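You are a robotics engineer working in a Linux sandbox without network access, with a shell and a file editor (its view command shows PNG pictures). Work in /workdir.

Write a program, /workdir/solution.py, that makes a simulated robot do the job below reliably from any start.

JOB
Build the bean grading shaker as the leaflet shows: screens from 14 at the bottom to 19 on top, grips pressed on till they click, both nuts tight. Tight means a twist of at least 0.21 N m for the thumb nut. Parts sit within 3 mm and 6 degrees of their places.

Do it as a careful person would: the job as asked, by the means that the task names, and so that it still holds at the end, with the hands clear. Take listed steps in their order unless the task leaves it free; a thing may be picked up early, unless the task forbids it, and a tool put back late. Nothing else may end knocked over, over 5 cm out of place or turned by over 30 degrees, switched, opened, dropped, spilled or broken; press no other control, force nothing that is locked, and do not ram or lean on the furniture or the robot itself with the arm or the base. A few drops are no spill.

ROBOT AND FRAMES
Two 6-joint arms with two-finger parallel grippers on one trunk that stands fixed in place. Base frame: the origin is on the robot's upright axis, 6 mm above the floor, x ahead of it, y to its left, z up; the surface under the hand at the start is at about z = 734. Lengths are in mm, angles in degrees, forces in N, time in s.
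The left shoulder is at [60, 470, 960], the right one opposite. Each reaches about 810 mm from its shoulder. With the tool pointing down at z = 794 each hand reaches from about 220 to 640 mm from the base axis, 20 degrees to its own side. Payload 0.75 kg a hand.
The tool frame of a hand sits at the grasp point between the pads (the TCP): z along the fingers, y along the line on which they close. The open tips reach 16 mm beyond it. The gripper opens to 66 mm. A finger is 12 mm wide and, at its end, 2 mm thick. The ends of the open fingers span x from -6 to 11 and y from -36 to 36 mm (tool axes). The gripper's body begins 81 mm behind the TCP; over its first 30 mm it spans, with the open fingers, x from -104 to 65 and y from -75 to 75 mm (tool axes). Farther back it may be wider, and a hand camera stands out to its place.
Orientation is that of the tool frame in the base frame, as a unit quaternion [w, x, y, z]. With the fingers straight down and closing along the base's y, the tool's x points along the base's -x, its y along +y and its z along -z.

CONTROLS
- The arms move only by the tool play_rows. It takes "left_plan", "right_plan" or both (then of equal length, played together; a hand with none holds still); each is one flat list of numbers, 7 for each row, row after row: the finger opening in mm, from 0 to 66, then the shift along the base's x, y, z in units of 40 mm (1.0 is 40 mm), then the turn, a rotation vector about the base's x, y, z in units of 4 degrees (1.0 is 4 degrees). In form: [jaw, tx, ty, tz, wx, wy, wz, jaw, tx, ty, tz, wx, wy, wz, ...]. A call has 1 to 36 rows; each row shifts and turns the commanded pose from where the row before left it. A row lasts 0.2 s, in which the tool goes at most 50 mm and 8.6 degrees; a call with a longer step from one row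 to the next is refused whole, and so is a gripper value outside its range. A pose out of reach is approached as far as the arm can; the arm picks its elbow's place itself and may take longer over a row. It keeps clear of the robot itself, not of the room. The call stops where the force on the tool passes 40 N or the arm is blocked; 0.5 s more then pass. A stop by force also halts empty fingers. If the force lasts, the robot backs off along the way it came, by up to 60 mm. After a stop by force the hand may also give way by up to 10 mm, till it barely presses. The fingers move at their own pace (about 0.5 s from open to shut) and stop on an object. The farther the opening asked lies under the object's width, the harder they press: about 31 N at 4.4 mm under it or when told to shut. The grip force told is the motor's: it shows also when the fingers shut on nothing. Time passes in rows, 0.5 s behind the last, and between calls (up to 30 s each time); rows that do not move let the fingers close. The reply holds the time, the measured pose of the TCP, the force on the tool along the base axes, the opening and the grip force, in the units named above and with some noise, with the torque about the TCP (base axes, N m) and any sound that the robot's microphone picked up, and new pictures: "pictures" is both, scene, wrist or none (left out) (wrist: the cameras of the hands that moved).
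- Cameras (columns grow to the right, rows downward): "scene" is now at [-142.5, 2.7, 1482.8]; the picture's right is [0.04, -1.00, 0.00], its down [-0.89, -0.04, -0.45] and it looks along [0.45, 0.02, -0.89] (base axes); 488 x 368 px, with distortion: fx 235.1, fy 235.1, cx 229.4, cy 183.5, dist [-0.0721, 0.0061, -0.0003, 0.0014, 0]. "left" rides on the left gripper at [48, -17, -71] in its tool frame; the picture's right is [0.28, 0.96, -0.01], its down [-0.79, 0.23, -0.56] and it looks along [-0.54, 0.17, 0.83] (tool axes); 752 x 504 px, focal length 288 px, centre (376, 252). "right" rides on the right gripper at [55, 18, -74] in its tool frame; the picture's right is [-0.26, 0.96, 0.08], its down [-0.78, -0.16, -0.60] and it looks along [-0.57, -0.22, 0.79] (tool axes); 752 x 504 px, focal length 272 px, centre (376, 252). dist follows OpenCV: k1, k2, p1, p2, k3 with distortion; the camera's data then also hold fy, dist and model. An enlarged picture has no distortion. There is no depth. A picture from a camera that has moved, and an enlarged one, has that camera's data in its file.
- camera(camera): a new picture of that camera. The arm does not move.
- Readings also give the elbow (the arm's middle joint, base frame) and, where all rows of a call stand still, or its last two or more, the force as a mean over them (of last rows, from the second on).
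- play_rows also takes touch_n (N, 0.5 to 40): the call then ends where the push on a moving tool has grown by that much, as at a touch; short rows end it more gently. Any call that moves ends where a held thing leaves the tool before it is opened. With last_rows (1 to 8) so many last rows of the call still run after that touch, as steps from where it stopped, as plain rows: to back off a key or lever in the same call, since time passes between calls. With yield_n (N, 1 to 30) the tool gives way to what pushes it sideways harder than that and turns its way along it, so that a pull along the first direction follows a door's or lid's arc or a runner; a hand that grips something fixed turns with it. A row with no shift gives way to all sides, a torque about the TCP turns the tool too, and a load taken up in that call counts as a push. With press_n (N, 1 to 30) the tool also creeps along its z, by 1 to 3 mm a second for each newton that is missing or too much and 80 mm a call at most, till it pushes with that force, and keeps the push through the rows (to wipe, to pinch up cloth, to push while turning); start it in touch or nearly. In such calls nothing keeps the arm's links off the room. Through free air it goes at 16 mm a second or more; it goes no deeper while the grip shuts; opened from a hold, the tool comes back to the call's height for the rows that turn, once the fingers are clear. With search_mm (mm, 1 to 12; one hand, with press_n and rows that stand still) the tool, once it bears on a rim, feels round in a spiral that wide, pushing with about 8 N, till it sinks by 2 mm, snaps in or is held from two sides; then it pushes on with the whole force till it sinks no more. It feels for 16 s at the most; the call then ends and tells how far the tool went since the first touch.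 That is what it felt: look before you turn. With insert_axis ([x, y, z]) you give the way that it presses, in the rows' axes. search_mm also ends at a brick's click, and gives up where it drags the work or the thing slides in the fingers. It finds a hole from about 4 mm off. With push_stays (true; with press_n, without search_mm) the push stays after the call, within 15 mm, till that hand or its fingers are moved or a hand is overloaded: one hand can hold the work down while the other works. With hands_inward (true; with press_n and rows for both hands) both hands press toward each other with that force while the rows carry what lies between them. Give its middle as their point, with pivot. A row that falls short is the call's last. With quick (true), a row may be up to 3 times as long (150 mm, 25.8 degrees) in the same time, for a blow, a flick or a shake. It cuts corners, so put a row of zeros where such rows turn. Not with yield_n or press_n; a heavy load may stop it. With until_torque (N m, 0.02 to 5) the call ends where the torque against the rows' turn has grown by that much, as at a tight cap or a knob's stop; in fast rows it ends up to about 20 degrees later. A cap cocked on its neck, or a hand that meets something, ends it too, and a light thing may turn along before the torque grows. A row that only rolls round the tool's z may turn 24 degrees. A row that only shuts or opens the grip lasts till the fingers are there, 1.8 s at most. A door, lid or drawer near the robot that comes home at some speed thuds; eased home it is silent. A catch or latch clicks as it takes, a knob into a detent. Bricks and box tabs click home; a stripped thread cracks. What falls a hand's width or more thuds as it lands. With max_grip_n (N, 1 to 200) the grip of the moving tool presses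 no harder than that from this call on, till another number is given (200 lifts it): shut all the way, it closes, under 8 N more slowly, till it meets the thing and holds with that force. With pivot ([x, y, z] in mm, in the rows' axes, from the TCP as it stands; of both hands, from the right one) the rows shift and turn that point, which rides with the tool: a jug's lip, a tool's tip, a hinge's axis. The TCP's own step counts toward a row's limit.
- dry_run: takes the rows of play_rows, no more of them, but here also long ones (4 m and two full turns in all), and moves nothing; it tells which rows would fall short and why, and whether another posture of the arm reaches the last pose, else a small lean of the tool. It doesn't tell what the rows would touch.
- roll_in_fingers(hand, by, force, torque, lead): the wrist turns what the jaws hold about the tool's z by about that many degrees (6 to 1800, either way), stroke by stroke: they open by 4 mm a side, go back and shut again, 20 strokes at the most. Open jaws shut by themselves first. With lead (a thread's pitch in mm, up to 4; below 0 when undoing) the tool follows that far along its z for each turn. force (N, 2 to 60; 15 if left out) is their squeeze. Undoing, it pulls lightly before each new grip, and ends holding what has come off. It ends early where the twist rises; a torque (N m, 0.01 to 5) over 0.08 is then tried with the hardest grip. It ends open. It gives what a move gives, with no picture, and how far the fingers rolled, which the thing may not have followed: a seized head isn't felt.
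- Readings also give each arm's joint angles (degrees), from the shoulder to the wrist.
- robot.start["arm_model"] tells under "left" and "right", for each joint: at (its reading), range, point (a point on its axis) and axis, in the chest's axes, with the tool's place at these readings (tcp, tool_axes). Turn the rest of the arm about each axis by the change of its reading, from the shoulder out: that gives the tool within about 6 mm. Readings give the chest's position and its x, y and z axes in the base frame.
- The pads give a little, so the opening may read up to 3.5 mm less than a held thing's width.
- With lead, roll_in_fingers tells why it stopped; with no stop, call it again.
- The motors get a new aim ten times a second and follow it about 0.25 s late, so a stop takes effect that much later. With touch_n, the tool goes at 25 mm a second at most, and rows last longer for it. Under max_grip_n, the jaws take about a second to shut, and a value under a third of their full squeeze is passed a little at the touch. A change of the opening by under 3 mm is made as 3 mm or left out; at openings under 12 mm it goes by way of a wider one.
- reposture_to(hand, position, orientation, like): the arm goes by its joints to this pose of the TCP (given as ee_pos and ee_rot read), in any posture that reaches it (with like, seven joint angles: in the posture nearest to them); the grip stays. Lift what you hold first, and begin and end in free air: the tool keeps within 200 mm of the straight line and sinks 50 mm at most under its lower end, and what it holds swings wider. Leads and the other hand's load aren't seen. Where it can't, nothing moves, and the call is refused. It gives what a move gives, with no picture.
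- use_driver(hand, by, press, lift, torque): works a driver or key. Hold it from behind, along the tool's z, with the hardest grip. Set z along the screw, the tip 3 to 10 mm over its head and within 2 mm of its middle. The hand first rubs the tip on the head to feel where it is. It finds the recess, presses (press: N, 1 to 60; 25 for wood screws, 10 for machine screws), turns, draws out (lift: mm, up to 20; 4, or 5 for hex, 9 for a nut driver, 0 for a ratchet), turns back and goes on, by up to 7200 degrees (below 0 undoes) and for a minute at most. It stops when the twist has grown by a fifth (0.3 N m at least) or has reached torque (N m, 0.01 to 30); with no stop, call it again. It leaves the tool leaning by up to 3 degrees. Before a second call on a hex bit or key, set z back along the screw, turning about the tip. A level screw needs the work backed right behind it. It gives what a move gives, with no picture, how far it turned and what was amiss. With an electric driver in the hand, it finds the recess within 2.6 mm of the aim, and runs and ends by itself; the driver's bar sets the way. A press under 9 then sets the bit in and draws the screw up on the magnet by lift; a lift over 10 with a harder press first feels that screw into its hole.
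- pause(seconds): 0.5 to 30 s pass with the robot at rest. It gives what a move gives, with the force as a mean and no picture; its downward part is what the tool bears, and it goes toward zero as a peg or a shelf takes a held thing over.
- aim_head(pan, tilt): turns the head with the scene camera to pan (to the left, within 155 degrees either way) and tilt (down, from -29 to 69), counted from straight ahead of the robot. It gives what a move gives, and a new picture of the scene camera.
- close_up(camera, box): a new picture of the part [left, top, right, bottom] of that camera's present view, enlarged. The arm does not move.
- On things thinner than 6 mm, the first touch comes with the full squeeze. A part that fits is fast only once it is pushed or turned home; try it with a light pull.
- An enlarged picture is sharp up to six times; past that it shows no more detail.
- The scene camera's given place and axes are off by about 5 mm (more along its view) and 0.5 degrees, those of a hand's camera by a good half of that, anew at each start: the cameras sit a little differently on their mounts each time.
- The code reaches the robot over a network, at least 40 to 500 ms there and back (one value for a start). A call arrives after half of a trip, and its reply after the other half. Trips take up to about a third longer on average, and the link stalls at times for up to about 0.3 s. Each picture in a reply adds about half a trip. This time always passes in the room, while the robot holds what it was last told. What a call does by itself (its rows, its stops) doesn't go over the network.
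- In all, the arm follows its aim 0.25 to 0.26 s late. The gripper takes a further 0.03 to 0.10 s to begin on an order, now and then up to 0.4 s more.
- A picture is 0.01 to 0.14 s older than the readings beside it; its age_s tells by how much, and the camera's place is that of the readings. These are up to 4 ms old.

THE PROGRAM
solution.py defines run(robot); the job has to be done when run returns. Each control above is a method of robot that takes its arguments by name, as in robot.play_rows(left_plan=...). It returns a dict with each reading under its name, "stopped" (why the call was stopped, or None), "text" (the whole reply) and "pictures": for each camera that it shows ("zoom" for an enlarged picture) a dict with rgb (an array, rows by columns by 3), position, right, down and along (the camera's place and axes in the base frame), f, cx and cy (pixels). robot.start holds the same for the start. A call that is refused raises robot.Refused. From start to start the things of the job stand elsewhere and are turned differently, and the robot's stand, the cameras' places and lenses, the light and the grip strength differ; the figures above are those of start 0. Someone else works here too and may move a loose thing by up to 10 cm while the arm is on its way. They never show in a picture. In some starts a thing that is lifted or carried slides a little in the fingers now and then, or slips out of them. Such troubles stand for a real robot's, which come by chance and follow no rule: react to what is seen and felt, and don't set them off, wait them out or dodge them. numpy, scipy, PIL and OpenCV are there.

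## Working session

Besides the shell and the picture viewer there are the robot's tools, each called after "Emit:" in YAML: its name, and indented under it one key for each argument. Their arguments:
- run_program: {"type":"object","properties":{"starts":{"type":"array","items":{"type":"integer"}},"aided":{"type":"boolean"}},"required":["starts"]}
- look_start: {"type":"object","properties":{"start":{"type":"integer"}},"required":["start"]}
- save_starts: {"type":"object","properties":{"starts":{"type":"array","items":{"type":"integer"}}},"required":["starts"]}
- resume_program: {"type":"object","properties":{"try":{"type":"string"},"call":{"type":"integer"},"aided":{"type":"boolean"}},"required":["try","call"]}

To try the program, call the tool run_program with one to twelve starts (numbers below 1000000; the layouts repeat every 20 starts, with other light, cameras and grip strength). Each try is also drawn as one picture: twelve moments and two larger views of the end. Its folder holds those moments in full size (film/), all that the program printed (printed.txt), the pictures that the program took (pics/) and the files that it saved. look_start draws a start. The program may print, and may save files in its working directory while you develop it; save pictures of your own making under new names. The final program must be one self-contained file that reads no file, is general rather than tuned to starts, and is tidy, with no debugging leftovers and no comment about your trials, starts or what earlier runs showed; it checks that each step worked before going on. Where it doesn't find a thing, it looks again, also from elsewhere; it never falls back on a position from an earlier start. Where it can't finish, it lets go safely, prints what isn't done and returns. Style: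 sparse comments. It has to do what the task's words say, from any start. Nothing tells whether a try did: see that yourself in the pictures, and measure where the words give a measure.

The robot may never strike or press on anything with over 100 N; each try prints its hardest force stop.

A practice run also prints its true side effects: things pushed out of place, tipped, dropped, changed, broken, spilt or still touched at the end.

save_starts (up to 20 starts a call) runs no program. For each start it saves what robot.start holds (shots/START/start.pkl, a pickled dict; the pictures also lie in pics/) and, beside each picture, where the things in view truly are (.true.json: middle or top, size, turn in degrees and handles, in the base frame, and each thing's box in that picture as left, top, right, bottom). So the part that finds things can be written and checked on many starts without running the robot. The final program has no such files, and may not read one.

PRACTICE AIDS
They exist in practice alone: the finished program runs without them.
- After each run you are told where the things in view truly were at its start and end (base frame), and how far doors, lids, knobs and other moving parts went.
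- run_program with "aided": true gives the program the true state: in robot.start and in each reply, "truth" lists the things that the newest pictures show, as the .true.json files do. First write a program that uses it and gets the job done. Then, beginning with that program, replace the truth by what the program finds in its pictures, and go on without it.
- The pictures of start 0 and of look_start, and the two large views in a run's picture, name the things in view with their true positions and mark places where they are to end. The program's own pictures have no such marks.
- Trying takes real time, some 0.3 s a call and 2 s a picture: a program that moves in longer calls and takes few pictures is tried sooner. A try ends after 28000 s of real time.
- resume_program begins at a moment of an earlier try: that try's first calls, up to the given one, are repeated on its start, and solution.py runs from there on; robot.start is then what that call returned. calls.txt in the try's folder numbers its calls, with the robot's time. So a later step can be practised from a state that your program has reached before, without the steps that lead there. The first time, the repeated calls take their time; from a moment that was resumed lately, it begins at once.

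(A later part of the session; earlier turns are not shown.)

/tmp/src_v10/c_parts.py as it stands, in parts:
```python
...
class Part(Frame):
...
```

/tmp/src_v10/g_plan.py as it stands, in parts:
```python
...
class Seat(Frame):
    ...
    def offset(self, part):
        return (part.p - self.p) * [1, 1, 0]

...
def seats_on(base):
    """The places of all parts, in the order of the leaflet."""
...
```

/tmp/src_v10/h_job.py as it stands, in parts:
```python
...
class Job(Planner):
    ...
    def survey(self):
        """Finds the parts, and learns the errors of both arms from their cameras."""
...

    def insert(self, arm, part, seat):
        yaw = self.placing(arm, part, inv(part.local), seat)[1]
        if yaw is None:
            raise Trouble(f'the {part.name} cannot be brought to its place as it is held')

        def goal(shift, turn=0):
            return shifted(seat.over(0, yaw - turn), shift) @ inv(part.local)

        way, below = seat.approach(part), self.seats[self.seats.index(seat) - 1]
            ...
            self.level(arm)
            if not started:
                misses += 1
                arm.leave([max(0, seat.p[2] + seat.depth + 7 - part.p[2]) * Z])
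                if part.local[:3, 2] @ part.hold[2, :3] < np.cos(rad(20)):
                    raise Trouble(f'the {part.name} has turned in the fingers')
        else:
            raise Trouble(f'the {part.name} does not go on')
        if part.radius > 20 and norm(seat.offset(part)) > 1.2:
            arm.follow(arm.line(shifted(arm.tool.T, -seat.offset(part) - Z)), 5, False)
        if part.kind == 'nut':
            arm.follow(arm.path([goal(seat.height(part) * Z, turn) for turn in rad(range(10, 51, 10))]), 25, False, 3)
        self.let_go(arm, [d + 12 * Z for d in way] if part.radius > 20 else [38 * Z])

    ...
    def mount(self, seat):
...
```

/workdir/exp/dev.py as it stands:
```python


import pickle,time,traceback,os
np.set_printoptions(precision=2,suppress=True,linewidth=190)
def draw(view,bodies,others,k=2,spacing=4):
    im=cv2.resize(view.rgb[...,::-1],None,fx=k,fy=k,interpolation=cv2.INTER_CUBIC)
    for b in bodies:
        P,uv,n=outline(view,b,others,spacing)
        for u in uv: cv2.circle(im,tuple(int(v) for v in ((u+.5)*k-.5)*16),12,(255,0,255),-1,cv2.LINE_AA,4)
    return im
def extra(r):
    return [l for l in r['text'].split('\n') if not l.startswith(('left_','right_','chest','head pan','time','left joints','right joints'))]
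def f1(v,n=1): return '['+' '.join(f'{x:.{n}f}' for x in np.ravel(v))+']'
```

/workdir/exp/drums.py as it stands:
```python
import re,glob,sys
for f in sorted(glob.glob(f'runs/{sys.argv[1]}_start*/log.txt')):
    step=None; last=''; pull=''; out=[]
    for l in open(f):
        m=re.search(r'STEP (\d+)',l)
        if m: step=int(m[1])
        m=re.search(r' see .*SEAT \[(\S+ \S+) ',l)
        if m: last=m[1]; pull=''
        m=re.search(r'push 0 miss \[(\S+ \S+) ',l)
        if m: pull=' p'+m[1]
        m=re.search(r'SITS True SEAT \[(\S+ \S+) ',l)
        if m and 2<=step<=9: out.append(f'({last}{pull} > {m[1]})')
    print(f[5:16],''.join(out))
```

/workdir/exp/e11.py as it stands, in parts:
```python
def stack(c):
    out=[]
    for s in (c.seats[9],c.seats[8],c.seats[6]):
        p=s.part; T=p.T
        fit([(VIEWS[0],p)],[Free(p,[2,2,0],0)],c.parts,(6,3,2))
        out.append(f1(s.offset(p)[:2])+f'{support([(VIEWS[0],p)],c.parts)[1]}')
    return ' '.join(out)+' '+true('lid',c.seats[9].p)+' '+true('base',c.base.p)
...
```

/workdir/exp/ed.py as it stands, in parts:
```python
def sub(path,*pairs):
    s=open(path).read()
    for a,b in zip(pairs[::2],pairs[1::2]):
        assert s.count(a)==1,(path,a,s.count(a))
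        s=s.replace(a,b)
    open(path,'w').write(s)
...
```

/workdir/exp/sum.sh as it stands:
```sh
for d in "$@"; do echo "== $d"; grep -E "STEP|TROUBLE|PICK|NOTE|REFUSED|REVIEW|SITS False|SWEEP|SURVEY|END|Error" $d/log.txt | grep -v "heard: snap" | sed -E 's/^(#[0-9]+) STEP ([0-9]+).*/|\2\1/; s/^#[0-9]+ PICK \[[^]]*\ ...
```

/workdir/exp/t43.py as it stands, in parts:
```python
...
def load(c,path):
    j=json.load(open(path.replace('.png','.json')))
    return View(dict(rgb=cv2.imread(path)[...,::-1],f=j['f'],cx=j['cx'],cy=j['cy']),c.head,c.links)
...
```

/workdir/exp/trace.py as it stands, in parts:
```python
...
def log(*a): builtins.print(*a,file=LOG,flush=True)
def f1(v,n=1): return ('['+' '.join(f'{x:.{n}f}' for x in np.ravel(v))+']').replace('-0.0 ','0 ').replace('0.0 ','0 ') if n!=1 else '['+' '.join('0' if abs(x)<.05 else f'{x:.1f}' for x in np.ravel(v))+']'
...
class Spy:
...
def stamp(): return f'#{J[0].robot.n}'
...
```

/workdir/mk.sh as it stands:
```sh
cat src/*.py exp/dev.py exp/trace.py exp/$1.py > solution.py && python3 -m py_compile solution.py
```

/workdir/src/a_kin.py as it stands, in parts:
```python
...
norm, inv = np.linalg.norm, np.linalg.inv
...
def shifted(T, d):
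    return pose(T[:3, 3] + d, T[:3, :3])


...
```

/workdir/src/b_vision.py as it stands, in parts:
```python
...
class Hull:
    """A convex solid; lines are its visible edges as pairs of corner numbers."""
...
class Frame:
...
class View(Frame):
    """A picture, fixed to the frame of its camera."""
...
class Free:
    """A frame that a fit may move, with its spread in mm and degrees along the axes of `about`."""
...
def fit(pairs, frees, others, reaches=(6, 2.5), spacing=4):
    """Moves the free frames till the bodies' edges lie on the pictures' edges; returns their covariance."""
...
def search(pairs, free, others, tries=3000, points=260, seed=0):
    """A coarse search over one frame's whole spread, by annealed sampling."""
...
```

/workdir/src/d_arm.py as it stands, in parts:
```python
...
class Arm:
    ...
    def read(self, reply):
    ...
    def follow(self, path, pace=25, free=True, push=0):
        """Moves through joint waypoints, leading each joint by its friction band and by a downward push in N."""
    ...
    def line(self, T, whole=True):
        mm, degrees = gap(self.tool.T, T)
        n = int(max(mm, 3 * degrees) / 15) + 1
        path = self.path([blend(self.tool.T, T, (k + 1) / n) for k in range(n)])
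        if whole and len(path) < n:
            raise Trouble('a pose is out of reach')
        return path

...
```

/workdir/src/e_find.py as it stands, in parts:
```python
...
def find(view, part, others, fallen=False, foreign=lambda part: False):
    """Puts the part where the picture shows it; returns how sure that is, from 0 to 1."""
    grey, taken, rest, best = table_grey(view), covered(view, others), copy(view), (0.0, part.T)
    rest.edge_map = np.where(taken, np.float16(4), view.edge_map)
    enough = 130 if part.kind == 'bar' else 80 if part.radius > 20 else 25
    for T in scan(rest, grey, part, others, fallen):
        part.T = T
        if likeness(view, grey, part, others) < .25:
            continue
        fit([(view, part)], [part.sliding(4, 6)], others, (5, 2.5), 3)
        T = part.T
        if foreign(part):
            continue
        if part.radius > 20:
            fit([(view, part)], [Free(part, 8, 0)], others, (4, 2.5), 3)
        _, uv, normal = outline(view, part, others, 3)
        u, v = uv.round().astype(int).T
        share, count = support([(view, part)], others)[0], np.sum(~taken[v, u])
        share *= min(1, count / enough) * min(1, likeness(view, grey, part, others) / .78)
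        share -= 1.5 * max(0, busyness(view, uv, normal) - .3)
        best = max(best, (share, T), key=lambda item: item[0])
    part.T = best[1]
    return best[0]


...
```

View /workdir/runs/043_start73/film.png

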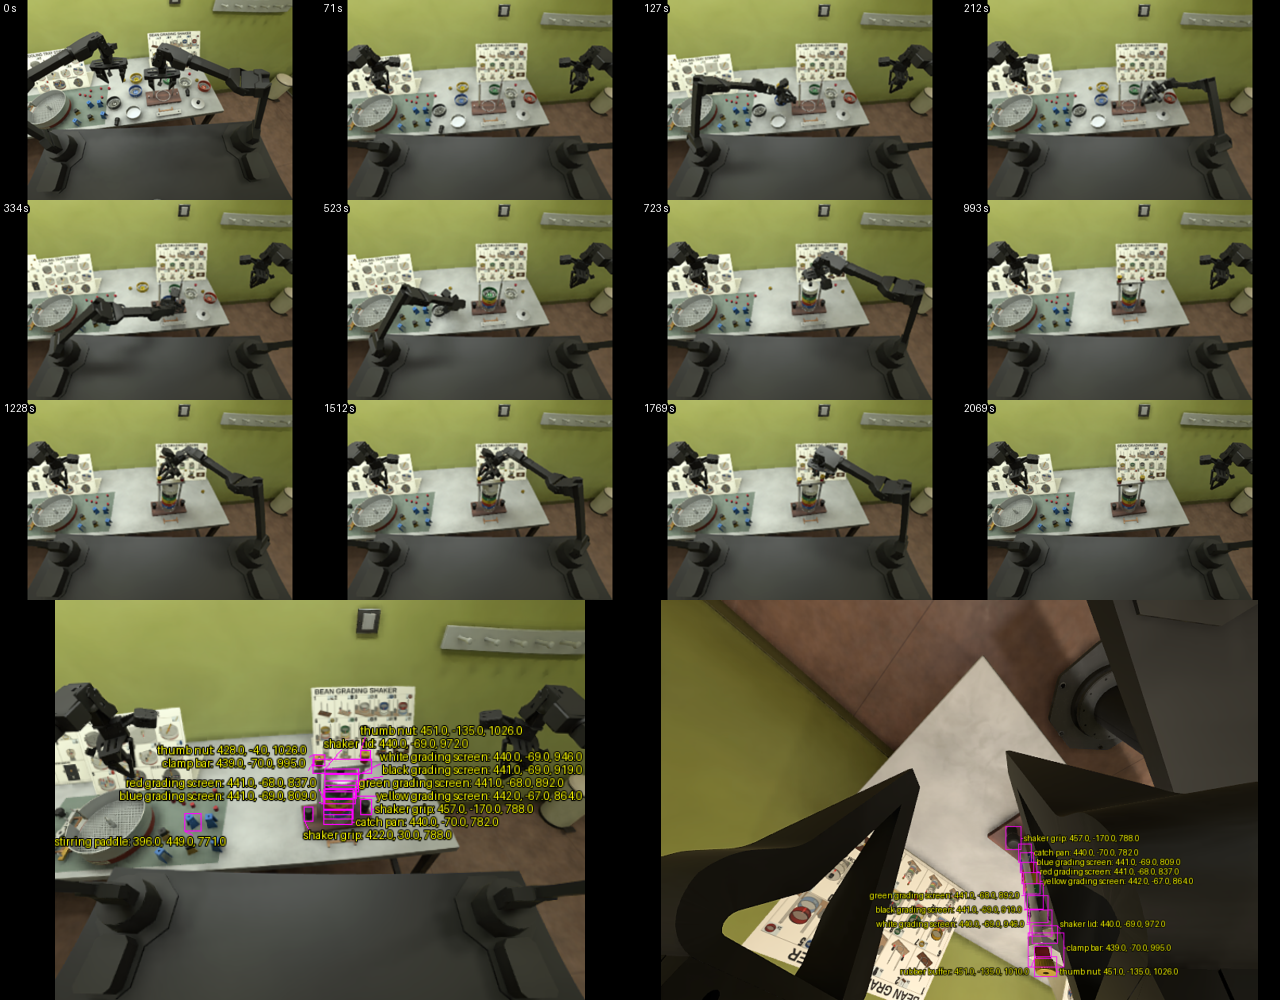

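```bash
cd /workdir && python3 - <<'E'
exec(open('exp/ed.py').read())
if 'def centre' not in open('src/h_job.py').read():
  sub('src/h_job.py',
"""        if part.radius > 20 and norm(seat.offset(part)) > 1.2:
            arm.follow(arm.line(shifted(arm.tool.T, -seat.offset(part) - Z)), 5, False)
""","""        if part.radius > 20:
            self.centre(arm, seat)
""",
"    def insert(self, arm, part, seat):",'''    def centre(self, arm, seat):
        """Draws a seated drum toward the axis, as the play of the joints would add up over the stack."""
        T = shifted(arm.tool.T, -Z)
        for gain in (1, .7, .7, .7):
            if norm(seat.offset(arm.held)) > .8:
                T = shifted(T, -gain * seat.offset(arm.held))
                arm.follow(arm.line(T), 5, False)

    def insert(self, arm, part, seat):''')
E
cat > exp/t47.py <<'E'
__name__='x'
exec(open('/workdir/exp/t34.py').read())
import re
R=[]
for d in sorted(glob.glob('/workdir/runs/04[01]_start*')):
    L=open(d+'/log.txt').read()
    m=re.search(r'#(\d+) STEP 10',L); m2=re.search(r'#(\d+) STEP 11',L)
    if not m2: continue
    for f in sorted(glob.glob(d+'/o*.pkl')):
        if not int(m[1])<int(f[-8:-4])<int(m2[1]): continue
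        D=pickle.load(open(f,'rb'))
        if len(D['views'])<3: continue
        parts=[Part(k,n,c,D['scale'],T) for k,n,c,T in D['parts']]
        links=[Frame(T,None,[Hull(c) for c in cs]) for T,cs in D['links']]
        views=[View(dict(rgb=cv2.imdecode(im,1),f=ff,cx=ce[0]+.5,cy=ce[1]+.5),Frame(T),links) for im,ff,ce,T in D['views']]
        base=[p for p in parts if p.kind=='base'][0]; seats=seats_on(base); row=[]
        for k in (7,8,9):
            p=[q for q in parts if q.name==seats[k].name][0]
            fit([(v,p) for v in views[1:]],[Free(p,2,0)],parts,(4,2.5,2)); row+=list(p.p-seats[k].p)
            if k==9:
                p.T=shifted(p.T,(seats[k].p[2]-p.p[2])*Z); fit([(views[1],p)],[Free(p,[2,2,0],0)],parts,(4,2.5,2)); row+=list(p.p-seats[k].p)[:2]
        print(d[-11:],f1(row[:3]),f1(row[3:6]),f1(row[6:9]),f1(row[9:])); R.append(row); break
print(np.mean(R,0))
E
OPENBLAS_NUM_THREADS=1 python3 exp/t47.py
```

```text
040_start52 [0.3 0.0 -0.5] [0.4 -0.0 -0.5] [0.6 -0.4 0.1] [0.8 -0.5]
040_start60 [1.8 -1.0 0.1] [1.1 1.4 -0.2] [0.7 0.5 0.3] [1.0 0.5]
040_start64 [0.6 -0.5 0.6] [1.5 0.5 -0.5] [0.8 0.6 0.1] [0.9 0.6]
040_start70 [-1.0 0.3 0.6] [0.9 0.9 -0.9] [0.5 0.4 0.2] [0.7 0.3]
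040_start75 [1.5 1.9 0.1] [1.9 1.4 -0.4] [1.8 0.9 0.1] [2.0 0.9]
041_start83 [1.4 -0.0 -0.0] [1.4 -0.9 -0.3] [0.6 0.1 0.3] [0.9 0.1]
041_start85 [0.4 -0.8 0.4] [1.9 0.0 -0.2] [1.0 -1.0 0.1] [1.1 -1.0]
041_start86 [1.9 0.0 0.2] [1.6 -1.3 -0.7] [0.6 -0.4 0.1] [0.8 -0.3]
041_start89 [-0.4 0.9 -0.0] [0.7 1.4 -0.3] [0.1 0.7 0.2] [0.2 0.7]
041_start97 [-0.6 0.5 0.9] [1.6 -0.3 -0.6] [0.8 0.3 0.1] [1.0 0.3]
[ 0.59  0.13  0.24  1.31  0.31 -0.47  0.75  0.16  0.16  0.95  0.16]
```

```bash
cd /workdir && cat > exp/e26.py <<'E'
def run(robot):
    c=Job(Spy(robot))
    try:
        c.survey()
        for seat in c.seats[:10]: c.mount(seat)
    except Trouble as t: print(t)
    log(stamp(),'END',f'(t{c.robot.t:.0f} w{time.time()-T00:.0f})')
E
sh mk.sh e26
```

```text
(no output)
```

Emit:
run_program:
  starts: [73,83,76,75,52,79]
  aided: true

```text
start 73: the program ran to its end; ended at 671 s after 449 calls; force stops 0; side effects: none; picture: runs/044_start73/film.png
truly, at the start (base frame, mm): catch pan middle [316.0, 133.0, 763.0], turned -94.0 degrees; blue grading screen middle [503.0, 130.0, 763.0], turned -88.0 degrees; red grading screen middle [530.0, -398.0, 763.0], turned -176.0 degrees; yellow grading screen middle [640.0, 134.0, 763.0], turned 106.0 degrees; green grading screen middle [614.0, -130.0, 763.0], turned -58.0 degrees; black grading screen middle [403.0, 277.0, 763.0], turned -105.0 degrees; white grading screen middle [574.0, -253.0, 763.0], turned -67.0 degrees; shaker lid middle [379.0, -314.0, 761.0], turned -80.0 degrees; clamp bar middle [309.0, -98.0, 757.0], turned 97.0 degrees; rubber buffer middle [554.0, 343.0, 754.0], turned -18.0 degrees; rubber buffer middle [687.0, -315.0, 754.0], turned 119.0 degrees; thumb nut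 middle [638.0, 236.0, 754.0], turned -90.0 degrees; shaker grip middle [259.0, 237.0, 761.0], turned 175.0 degrees; thumb nut middle [609.0, -361.0, 754.0], turned -165.0 degrees; shaker grip middle [473.0, -255.0, 761.0], turned 176.0 degrees; wooden ribs middle [336.0, -83.0, 750.0], turned -84.0 degrees
truly, at the end (base frame, mm): catch pan middle [447.0, -71.0, 782.0], turned -142.0 degrees; blue grading screen middle [446.0, -71.0, 809.0], turned 6.0 degrees; red grading screen middle [446.0, -70.0, 837.0], turned -68.0 degrees; yellow grading screen middle [447.0, -70.0, 864.0], turned 148.0 degrees; green grading screen middle [447.0, -70.0, 892.0], turned -95.0 degrees; black grading screen middle [448.0, -70.0, 919.0], turned 154.0 degrees; white grading screen middle [448.0, -70.0, 946.0], turned -141.0 degrees; shaker lid middle [447.0, -70.0, 972.0], turned 130.0 degrees; clamp bar middle [309.0, -98.0, 757.0], turned 97.0 degrees; rubber buffer middle [554.0, 343.0, 754.0], turned -18.0 degrees; rubber buffer middle [687.0, -315.0, 754.0], turned 119.0 degrees; thumb nut middle [638.0, 236.0, 754.0], turned -90.0 degrees; shaker grip middle [436.0, 30.0, 788.0], turned 98.0 degrees; thumb nut middle [609.0, -361.0, 754.0], turned -165.0 degrees; shaker grip middle [457.0, -172.0, 788.0], turned -67.0 degrees; stirring paddle middle [396.0, 449.0, 771.0], turned -40.0 degrees

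start 83: the program ran to its end; ended at 754 s after 531 calls; force stops 0; side effects: none; picture: runs/044_start83/film.png
truly, at the start (base frame, mm): catch pan middle [349.0, -172.0, 766.0], turned -68.0 degrees; blue grading screen middle [589.0, 189.0, 766.0], turned -113.0 degrees; red grading screen middle [386.0, -356.0, 766.0], turned 17.0 degrees; yellow grading screen middle [558.0, 55.0, 766.0], turned 79.0 degrees; green grading screen middle [577.0, -69.0, 766.0], turned -106.0 degrees; black grading screen middle [495.0, 324.0, 766.0], turned -72.0 degrees; white grading screen middle [493.0, -172.0, 766.0], turned -100.0 degrees; shaker lid middle [349.0, 233.0, 765.0], turned -83.0 degrees; clamp bar middle [315.0, 71.0, 763.0], turned -107.0 degrees; rubber buffer middle [603.0, 308.0, 757.0], turned 146.0 degrees; rubber buffer middle [567.0, -303.0, 757.0], turned -99.0 degrees; thumb nut middle [581.0, 385.0, 757.0], turned -14.0 degrees; shaker grip middle [457.0, 406.0, 764.0], turned 4.0 degrees; thumb nut middle [526.0, -304.0, 757.0], turned -90.0 degrees; shaker grip middle [280.0, -330.0, 764.0], turned -85.0 degrees; shaker base middle [424.0, 21.0, 892.0], turned -92.0 degrees
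truly, at the end (base frame, mm): catch pan middle [425.0, 21.0, 785.0], turned -151.0 degrees; blue grading screen middle [425.0, 22.0, 813.0], turned -94.0 degrees; red grading screen middle [425.0, 22.0, 840.0], turned 118.0 degrees; yellow grading screen middle [424.0, 22.0, 868.0], turned 167.0 degrees; green grading screen middle [425.0, 22.0, 895.0], turned -164.0 degrees; black grading screen middle [425.0, 22.0, 923.0], turned -139.0 degrees; white grading screen middle [424.0, 22.0, 950.0], turned -154.0 degrees; shaker lid middle [425.0, 21.0, 976.0], turned 73.0 degrees; clamp bar middle [315.0, 71.0, 763.0], turned -107.0 degrees; rubber buffer middle [603.0, 308.0, 757.0], turned 146.0 degrees; rubber buffer middle [567.0, -303.0, 757.0], turned -99.0 degrees; thumb nut middle [581.0, 385.0, 757.0], turned -14.0 degrees; shaker grip middle [428.0, 123.0, 791.0], turned 85.0 degrees; thumb nut middle [526.0, -304.0, 757.0], turned -90.0 degrees; shaker grip middle [420.0, -81.0, 791.0], turned -96.0 degrees; stirring paddle middle [318.0, 476.0, 774.0], turned -92.0 degrees
truly, parts that move: light switch rocker turns from -7 (shut) to 7 (open) degrees: 7 at the start, 7 to 7 on the way, 7 at the end

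start 76: the program ran to its end; ended at 819 s after 472 calls; force stops 0; side effects: none; picture: runs/044_start76/film.png
truly, at the start (base frame, mm): catch pan middle [300.0, -166.0, 754.0], turned -90.0 degrees; blue grading screen middle [555.0, 227.0, 754.0], turned -95.0 degrees; red grading screen middle [407.0, -277.0, 754.0], turned -110.0 degrees; yellow grading screen middle [694.0, 161.0, 754.0], turned 73.0 degrees; green grading screen middle [604.0, -35.0, 754.0], turned -123.0 degrees; black grading screen middle [496.0, 369.0, 754.0], turned -165.0 degrees; white grading screen middle [523.0, -212.0, 754.0], turned -101.0 degrees; shaker lid middle [414.0, 259.0, 752.0], turned 44.0 degrees; clamp bar middle [295.0, -15.0, 751.0], turned -99.0 degrees; rubber buffer middle [610.0, 288.0, 744.0], turned 93.0 degrees; rubber buffer middle [402.0, -203.0, 744.0], turned 23.0 degrees; thumb nut middle [638.0, 379.0, 744.0], turned -34.0 degrees; shaker grip middle [351.0, 374.0, 752.0], turned 119.0 degrees; thumb nut middle [508.0, -346.0, 744.0], turned -150.0 degrees; shaker grip middle [287.0, -352.0, 752.0], turned -143.0 degrees; wooden ribs middle [296.0, -9.0, 740.0], turned -100.0 degrees
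truly, at the end (base frame, mm): catch pan middle [422.0, 37.0, 773.0], turned 64.0 degrees; blue grading screen middle [421.0, 37.0, 800.0], turned -69.0 degrees; red grading screen middle [420.0, 37.0, 828.0], turned -76.0 degrees; yellow grading screen middle [421.0, 37.0, 855.0], turned 103.0 degrees; green grading screen middle [422.0, 37.0, 883.0], turned -147.0 degrees; black grading screen middle [422.0, 38.0, 910.0], turned 101.0 degrees; white grading screen middle [421.0, 38.0, 937.0], turned -176.0 degrees; shaker lid middle [422.0, 37.0, 963.0], turned -141.0 degrees; clamp bar middle [295.0, -15.0, 751.0], turned -99.0 degrees; rubber buffer middle [610.0, 288.0, 744.0], turned 93.0 degrees; rubber buffer middle [402.0, -203.0, 744.0], turned 23.0 degrees; thumb nut middle [638.0, 379.0, 744.0], turned -34.0 degrees; shaker grip middle [399.0, 137.0, 779.0], turned 93.0 degrees; thumb nut middle [508.0, -346.0, 744.0], turned -150.0 degrees; shaker grip middle [444.0, -62.0, 779.0], turned -86.0 degrees; stirring paddle middle [361.0, 496.0, 764.0], turned -127.0 degrees

start 75: the program ran to its end; ended at 775 s after 468 calls; force stops 0; side effects: none; picture: runs/044_start75/film.png
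truly, at the start (base frame, mm): catch pan middle [334.0, -160.0, 757.0], turned -86.0 degrees; blue grading screen middle [437.0, 296.0, 757.0], turned -87.0 degrees; red grading screen middle [451.0, -222.0, 757.0], turned -98.0 degrees; yellow grading screen middle [586.0, 143.0, 757.0], turned -107.0 degrees; green grading screen middle [607.0, 13.0, 757.0], turned -93.0 degrees; black grading screen middle [419.0, 452.0, 757.0], turned -99.0 degrees; white grading screen middle [558.0, -115.0, 757.0], turned -115.0 degrees; shaker lid middle [317.0, 262.0, 755.0], turned -108.0 degrees; clamp bar middle [322.0, 30.0, 755.0], turned 101.0 degrees; rubber buffer middle [562.0, 328.0, 748.0], turned 155.0 degrees; rubber buffer middle [543.0, -193.0, 748.0], turned 131.0 degrees; thumb nut middle [538.0, 405.0, 748.0], turned 74.0 degrees; shaker grip middle [308.0, 416.0, 755.0], turned -179.0 degrees; thumb nut middle [418.0, -73.0, 748.0], turned 77.0 degrees; shaker grip middle [346.0, -243.0, 755.0], turned -159.0 degrees; wooden ribs middle [311.0, 46.0, 744.0], turned -86.0 degrees
truly, at the end (base frame, mm): catch pan middle [431.0, 83.0, 775.0], turned -12.0 degrees; blue grading screen middle [431.0, 83.0, 802.0], turned 151.0 degrees; red grading screen middle [432.0, 83.0, 828.0], turned -161.0 degrees; yellow grading screen middle [433.0, 84.0, 855.0], turned -50.0 degrees; green grading screen middle [433.0, 84.0, 881.0], turned -110.0 degrees; black grading screen middle [432.0, 84.0, 908.0], turned 159.0 degrees; white grading screen middle [431.0, 83.0, 934.0], turned -170.0 degrees; shaker lid middle [431.0, 83.0, 959.0], turned 54.0 degrees; clamp bar middle [322.0, 30.0, 755.0], turned 101.0 degrees; rubber buffer middle [562.0, 328.0,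 748.0], turned 155.0 degrees; rubber buffer middle [543.0, -193.0, 748.0], turned 131.0 degrees; thumb nut middle [538.0, 405.0, 748.0], turned 74.0 degrees; shaker grip middle [421.0, 181.0, 781.0], turned 76.0 degrees; thumb nut middle [418.0, -73.0, 748.0], turned 77.0 degrees; shaker grip middle [440.0, -15.0, 781.0], turned -75.0 degrees; stirring paddle middle [296.0, 509.0, 768.0], turned -26.0 degrees

start 52: the program ran to its end; ended at 758 s after 514 calls; force stops 0; side effects: none; picture: runs/044_start52/film.png
truly, at the start (base frame, mm): catch pan middle [369.0, 100.0, 758.0], turned -73.0 degrees; blue grading screen middle [599.0, 156.0, 758.0], turned -78.0 degrees; red grading screen middle [580.0, -354.0, 758.0], turned -91.0 degrees; yellow grading screen middle [490.0, 118.0, 758.0], turned -68.0 degrees; green grading screen middle [649.0, -108.0, 758.0], turned -63.0 degrees; black grading screen middle [428.0, 242.0, 758.0], turned -50.0 degrees; white grading screen middle [651.0, -240.0, 758.0], turned -108.0 degrees; shaker lid middle [463.0, -298.0, 756.0], turned -84.0 degrees; clamp bar middle [386.0, -45.0, 755.0], turned 93.0 degrees; rubber buffer middle [591.0, -26.0, 748.0], turned -86.0 degrees; rubber buffer middle [537.0, -218.0, 748.0], turned 107.0 degrees; thumb nut middle [521.0, 345.0, 748.0], turned -8.0 degrees; shaker grip middle [308.0, 265.0, 755.0], turned 18.0 degrees; thumb nut middle [702.0, -403.0, 748.0], turned 4.0 degrees; shaker grip middle [507.0, -426.0, 755.0], turned -77.0 degrees; wooden ribs middle [379.0, -51.0, 745.0], turned -84.0 degrees
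truly, at the end (base frame, mm): catch pan middle [501.0, -66.0, 776.0], turned -126.0 degrees; blue grading screen middle [501.0, -66.0, 802.0], turned -18.0 degrees; red grading screen middle [501.0, -66.0, 829.0], turned -51.0 degrees; yellow grading screen middle [500.0, -66.0, 855.0], turned 152.0 degrees; green grading screen middle [499.0, -66.0, 882.0], turned -113.0 degrees; black grading screen middle [500.0, -65.0, 908.0], turned -73.0 degrees; white grading screen middle [501.0, -65.0, 935.0], turned -110.0 degrees; shaker lid middle [500.0, -65.0, 959.0], turned 167.0 degrees; clamp bar middle [386.0, -45.0, 755.0], turned 93.0 degrees; rubber buffer middle [591.0, -26.0, 748.0], turned -86.0 degrees; rubber buffer middle [537.0, -218.0, 748.0], turned 107.0 degrees; thumb nut middle [521.0, 345.0, 748.0], turned -8.0 degrees; shaker grip middle [478.0, 30.0, 782.0], turned 83.0 degrees; thumb nut middle [702.0, -403.0, 748.0], turned 4.0 degrees; shaker grip middle [523.0, -161.0, 782.0], turned -77.0 degrees; stirring paddle middle [361.0, 444.0, 768.0], turned -77.0 degrees

start 79: the program ran to its end; ended at 901 s after 506 calls; force stops 0; side effects: none; picture: runs/044_start79/film.png
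truly, at the start (base frame, mm): catch pan middle [312.0, -286.0, 755.0], turned 91.0 degrees; blue grading screen middle [513.0, 146.0, 755.0], turned -97.0 degrees; red grading screen middle [511.0, -365.0, 755.0], turned -87.0 degrees; yellow grading screen middle [618.0, 41.0, 755.0], turned -100.0 degrees; green grading screen middle [596.0, -144.0, 755.0], turned -106.0 degrees; black grading screen middle [584.0, 276.0, 755.0], turned -101.0 degrees; white grading screen middle [551.0, -261.0, 755.0], turned -104.0 degrees; shaker lid middle [408.0, 238.0, 753.0], turned 2.0 degrees; clamp bar middle [370.0, 13.0, 753.0], turned 83.0 degrees; rubber buffer middle [565.0, -77.0, 746.0], turned -154.0 degrees; rubber buffer middle [370.0, -417.0, 746.0], turned -61.0 degrees; thumb nut middle [617.0, 146.0, 746.0], turned 46.0 degrees; shaker grip middle [464.0, 358.0, 753.0], turned -111.0 degrees; thumb nut middle [641.0, -286.0, 746.0], turned 116.0 degrees; shaker grip middle [422.0, -355.0, 753.0], turned 15.0 degrees; wooden ribs middle [352.0, -2.0, 743.0], turned -96.0 degrees
truly, at the end (base frame, mm): catch pan middle [469.0, -47.0, 773.0], turned -122.0 degrees; blue grading screen middle [470.0, -47.0, 799.0], turned -37.0 degrees; red grading screen middle [470.0, -47.0, 825.0], turned -82.0 degrees; yellow grading screen middle [470.0, -47.0, 851.0], turned -72.0 degrees; green grading screen middle [470.0, -47.0, 877.0], turned -179.0 degrees; black grading screen middle [470.0, -47.0, 903.0], turned -171.0 degrees; white grading screen middle [469.0, -47.0, 929.0], turned -155.0 degrees; shaker lid middle [470.0, -48.0, 953.0], turned -50.0 degrees; clamp bar middle [370.0, 13.0, 753.0], turned 83.0 degrees; rubber buffer middle [565.0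, -77.0, 746.0], turned -154.0 degrees; rubber buffer middle [370.0, -417.0, 746.0], turned -61.0 degrees; thumb nut middle [617.0, 146.0, 746.0], turned 46.0 degrees; shaker grip middle [479.0, 49.0, 779.0], turned 102.0 degrees; thumb nut middle [641.0, -286.0, 746.0], turned 116.0 degrees; shaker grip middle [459.0, -143.0, 779.0], turned -113.0 degrees; sweeper brush middle [388.0, 500.0, 758.0], turned -99.0 degrees
```

```bash
cd /workdir; python3 exp/drums.py 044; sh exp/sum.sh runs/044_start* | cut -c1-900; sed -n '/STEP 4/,/STEP 7/p' runs/044_start75/log.txt | grep -B9 SITS | cut -c1-175
```

```text
044_start52 (0.4 0 > 0.5 -0.4)(1.2 0.3 p0.7 0.2 > 0.4 -1.4)(1.5 -0.6 p2.7 -2.2 > 0.9 -0.5)(2.1 -0.1 p2.4 -0.4 > 0.5 0.1)(2.7 0.4 p0.9 -1.3 > -1.3 -0.5)(-0.6 0.8 p-0.9 0.8 > -0.5 -0.7)(0.2 0.1 > 0.5 0.5)(0.8 1.5 p1.0 1.5 > 0.4 0.7)
044_start73 (-0.2 0.7 > 0.7 0.2)(0.9 0.1 p1.2 0.4 > 0.8 0.2)(1.8 -0.3 p-0.1 0.2 > -0.4 0.6)(-0.7 0.5 p-0.4 0.2 > -0.7 0.5)(0.5 0.7 p0.5 0.5 > 1.0 0.3)(1.5 0.3 p1.3 0.5 > 1.0 0.8)(1.0 1.1 p0.5 0.1 > 0.5 0.4)(1.2 1.4 p1.2 0.5 > 1.1 0.6)
044_start75 (-1.2 -2.1 p-3.5 -4.6 > 0.3 0.4)(0.8 -0.8 p1.3 -1.8 > 0.7 -0.4)(0.4 0.7 > 0.3 1.0)(0.4 -0.4 > 1.3 -1.0)(0.9 0.2 p1.3 -0.5 > 0.4 0.1)(1.1 -0.8 p0.6 -0.3 > 0.7 -0.1)(1.9 2.6 p1.1 1.5 > 1.7 1.1)(1.0 1.1 p0.6 0.8 > 1.1 0.4)
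044_start76 (0.5 0.6 > 0.1 0.6)(1.0 -1.4 p0.9 -0.8 > 0.2 0.2)(0.3 0.8 p0.1 0.7 > -1.3 -0.5)(-0.3 0.1 > -2.1 -0.7)(-1.2 0.3 p0.4 1.0 > 0 -0.3)(-0.5 -0.3 > -0.6 -0.1)(0.6 1.0 p0.9 0.8 > -0.3 0.4)(0.2 0 > 0.7 0.1)
044_start79 (0.6 0.3 > 0.5 0.5)(0.5 0.6 p0.8 0.1 > -0.7 0.1)(0.2 1.4 p0.2 -0.1 > 1.1 0.1)(1.0 -1.0 p0.8 -1.1 > 0.1 -0.4)(1.0 0.6 p0.4 0.4 > 0.3 0.1)(0.7 0.1 > 1.1 -0.1)(1.3 0.9 p1.0 0.2 > 0 -0.3)(0.6 -0.4 > 1.1 -0.7)
044_start83 (-0.3 1.0 p0 1.0 > -0.3 0.1)(0.4 -0.6 > 1.3 0.6)(0.9 0.2 p1.4 0.3 > 0.8 0.6)(-0.5 0.9 p-0.2 0.5 > -0.1 0.6)(-0.3 0.8 p0.4 0.8 > 0.1 1.0)(0.7 1.6 p0.6 0.2 > 0 -0.6)(1.3 0.2 p0.5 0.8 > -0.7 1.0)(-0.1 0.5 > 0.8 0.3)
== runs/044_start52
#37 SURVEY 16 scale 0.9771 [6, 7] |0#37 l -44 |1#85 r 60 |2#129 r -40 |3#179 l 56 |4#219 r -40 |5#259 #259 NOTE aside screen 16 [396 128] l 0 #263 TROUBLE the screen 16 is not where it was <grasp<pick<lay_aside<bring<mount #272 SITS False [] [534 156 758] yaw -68.0 tilt 0 #272 REVIEW gone ['screen 16'] new [('screen 16', '[533 163 738]', 0)] base [0.5 -0.2 0] #272 NOTE aside screen 16 [424 128] l -8 r -48 |6#336 r 40 |7#377 #377 NOTE aside screen 18 [340 142] l 0 r -40 |8#436 r 32 |9#473 r 32 #514 END (t756 w1005) 
== runs/044_start73
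#37 SURVEY 16 scale 1.0136 [6, 7] |0#37 l 56 |1#80 r 64 |2#127 r 48 |3#176 l 56 |4#215 r 0 |5#255 l 56 |6#294 r 40 |7#331 l 60 |8#370 r 24 |9#409 r -24 #449 END (t669 w783) 
== runs/044_start75
#37 SURVEY 16 scale 0.9823 [7, 6] |0#37 l 52 |1#80 r 64 |2#125 l 48 |3#169 l 0 |4#210 r -44 |5#249 l -40 |6#291 r 48 |7#333 l 0 |8#374 r 56 |9#425 l -16 #468 END (t772 w973) 
== runs/044_start76
#37 SURVEY 16 scale 1.0190 [7, 6] |0#37 l 52 |1#81 r 56 |2#124 r 48 |3#181 l 0 |4#220 r -40 |5#271 l 52 |6#312 r 40 |7#353 l 32 |8#392 r -44 |9#433 l -32 #472 END (t815 w987) 
== runs/044_start79
#37 SURVEY 16 scale 0.9621 [6, 7] |0#37 #37 NOTE aside grip [497 372] l 88 l 52 |1#101 #101 NOTE aside grip [446 -313] r -88 r 52 |2#164 r -40 |3#203 l -40 |4#252 r -40 |5#289 l 48 |6#331 r 32 #342 ['stopped in row 6 (right hand): the held thing left the tool; the commanded pose is now the measured one'] [0.0, [ #342 TROUBLE stopped in row 6 (right hand): the held thing left the tool; the comma <play<follow<leave<lift<pick #352 SITS False [] [566 -141 755] yaw -104.0 tilt 0 #352 REVIEW gone ['screen 17'] new [('screen 17', '[574 -146 738]', 0)] base [0.8 -0.5 0] r 32 |7#393 l 48 |8#431 r -32 |9#470 l 48 #506 END (t897 w988) 
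== runs/044_start83
#35 SURVEY 16 scale 1.0220 [6, 6] |0#35 #35 NOTE aside grip [441 440] l -80 l 48 |1#117 r -44 |2#166 r 48 |3#209 l 48 |4#248 r -44 |5#287 l -40 |6#372 r 40 |7#414 l 32 |8#451 r 48 |9#496 l -32 #531 END (t752 w941) 
#220  shut 2.2 32.8
#222 see 0.93 tool [0.4 0.5 0.7][0 0 0.1] part [-0.4 6.5 0.7][1.4 -1.0 0.2] base [0 0] 
#226 see 0.95 tool [-0.3 1.3 0.2][0.1 0.1 0.3] part [0 0.1 0.2][-0.4 0.4 0] base [-0.2 0] 
#230 see 0.95 tool [0.3 -1.0 -0.1][0 0 -0.3] part [0 0.1 -0.2][0.3 0.1 0] base [0.1 0.1] SEAT [0.4 -1.2 14.8] [0.3 -0.5] 
#233  settle 3 [0.4 -0.2 -0.6][-0.1 -0.2 -0.1] q [66 49 62 -36 33 -123] b 0.3
#234  push 0 miss [-0.4 -1.7 -1.5][-0.6 -0.1 0.3] F [-4 -7 5] t6 0.17 w 2.2
#235  push 0 miss [0.1 1.0 4.4][0.1 0 0] F [-7 -17 4] t6 -0.00 w 2.2
#237 see 0.94 tool [-0.1 0.1 -0.1][0 0 0.1] part [-0.1 -0.4 0.6][-0.9 -0.6 -0.2] base [0.1 0] SEAT [0.4 0.7 1.7] [-0.5 0.7] 
#248   base [-0.6 -0.2 0] 0.92
#249 SITS True SEAT [0.3 1.0 0] [0 0] [0.99] [431 84 828] yaw -160.0 tilt 0
--
#260  shut 1.9 33.4
#262 see 1.00 tool [0.1 -0.1 0.5][0.2 -0.1 -0.1] part [0.2 -3.2 0.4][0.6 -0.1 -0.9] base [-0.1 -0.1] 
#267 see 0.99 tool [-0.3 -0.2 -1.2][-0.2 0.3 -0.1] part [-0.2 -0.3 -0.7][-0.4 0.5 -0.1] base [0.1 0.6] 
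#271 see 1.00 tool [0.6 0.5 1.0][0 -0.2 0] part [0.2 0.1 -0.4][-0.2 0 -0.1] base [0.1 -0.1] SEAT [0.9 1.2 16.2] [-0.4 0.3] 
#275  settle 4 [0 0.6 0][0 0 0] q [-59 26 98 48 31 108] b 0.3
#276  push 0 miss [-1.4 1.3 -1.5][0.2 0.2 -0.5] F [-4 6 3] t6 -0.07 w 1.9
#277  push 0 miss [0.3 -0.5 4.3][-0.2 -0.1 -0.2] F [-7 10 7] t6 -0.03 w 1.9
#279 see 0.98 tool [0.2 0 0.3][-0.2 -0.1 0.2] part [-0.1 0 0.4][0.5 -0.1 0] base [0.1 0.1] SEAT [0.4 -0.4 1.8] [-0.3 0] 
#290   base [-0.1 -0.2 0] 0.94
#291 SITS True SEAT [1.3 -1.0 0] [0 0] [1.0] [432 82 855] yaw -49.0 tilt 0
--
#310 see 0.87 tool [0.4 0.5 -0.7][0 0 0] part [0.2 0.2 -0.1][0.1 -0.1 0] base [-0.4 0.4] 
#314 see 0.85 tool [0 0 0.8][0.1 0 0.2] part [0.1 0.2 0][0 0 0] base [0 0.1] SEAT [0.5 0.5 15.1] [0 -0.2] 
#315  settle 1 [-0.2 -0.4 -0.7][0.1 0.2 0.1] q [66 45 61 -37 35 56] b 0.2
#316  push 0 miss [0.3 0.4 -0.3][0.1 0.1 -0.2] F [2 3 5] t6 -0.15 w 2.6
#317  push 0 miss [0.3 1.1 3.1][0.3 -0.1 0.1] F [1 6 6] t6 -0.09 w 2.6
#319 see 0.93 tool [-0.3 0 0.6][-0.1 -0.1 -0.1] part [0 -0.1 0][0 0 0] base [0.1 0.2] SEAT [0.9 0.2 0.7] [-0.1 -0.2] 
#320  push 0 miss [1.1 -0.3 1.2][-0.1 -0.2 -0.2] F [0 -0 -4] t6 -0.17 w 2.6
#321  push 0 miss [1.3 -0.5 1.2][-0.3 -0.2 -0.2] F [5 10 -4] t6 -0.08 w 2.6
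#332   base [-0.4 -0.3 0] 0.94
#333 SITS True SEAT [0.4 0.1 0] [0 0] [0.95] [431 83 881] yaw -109.0 tilt 0
```

```bash
cd /workdir && ls src && cat src/*.py > solution.py && wc -l solution.py && python3 -c "import ast;ast.parse(open('solution.py').read());import solution;print('ok')" && cp solution.py /tmp/solution_v11.py && rm -rf /tmp/src_v11 && cp -r src /tmp/src_v11 && grep -n "open(\|imwrite\|savez\|pickle\|truth" solution.py | head; ls runs | tail -5
```

```text
a_kin.py
b_vision.py
c_parts.py
d_arm.py
e_find.py
f_cell.py
g_plan.py
h_job.py
2014 solution.py
ok
044_start73
044_start75
044_start76
044_start79
044_start83
```

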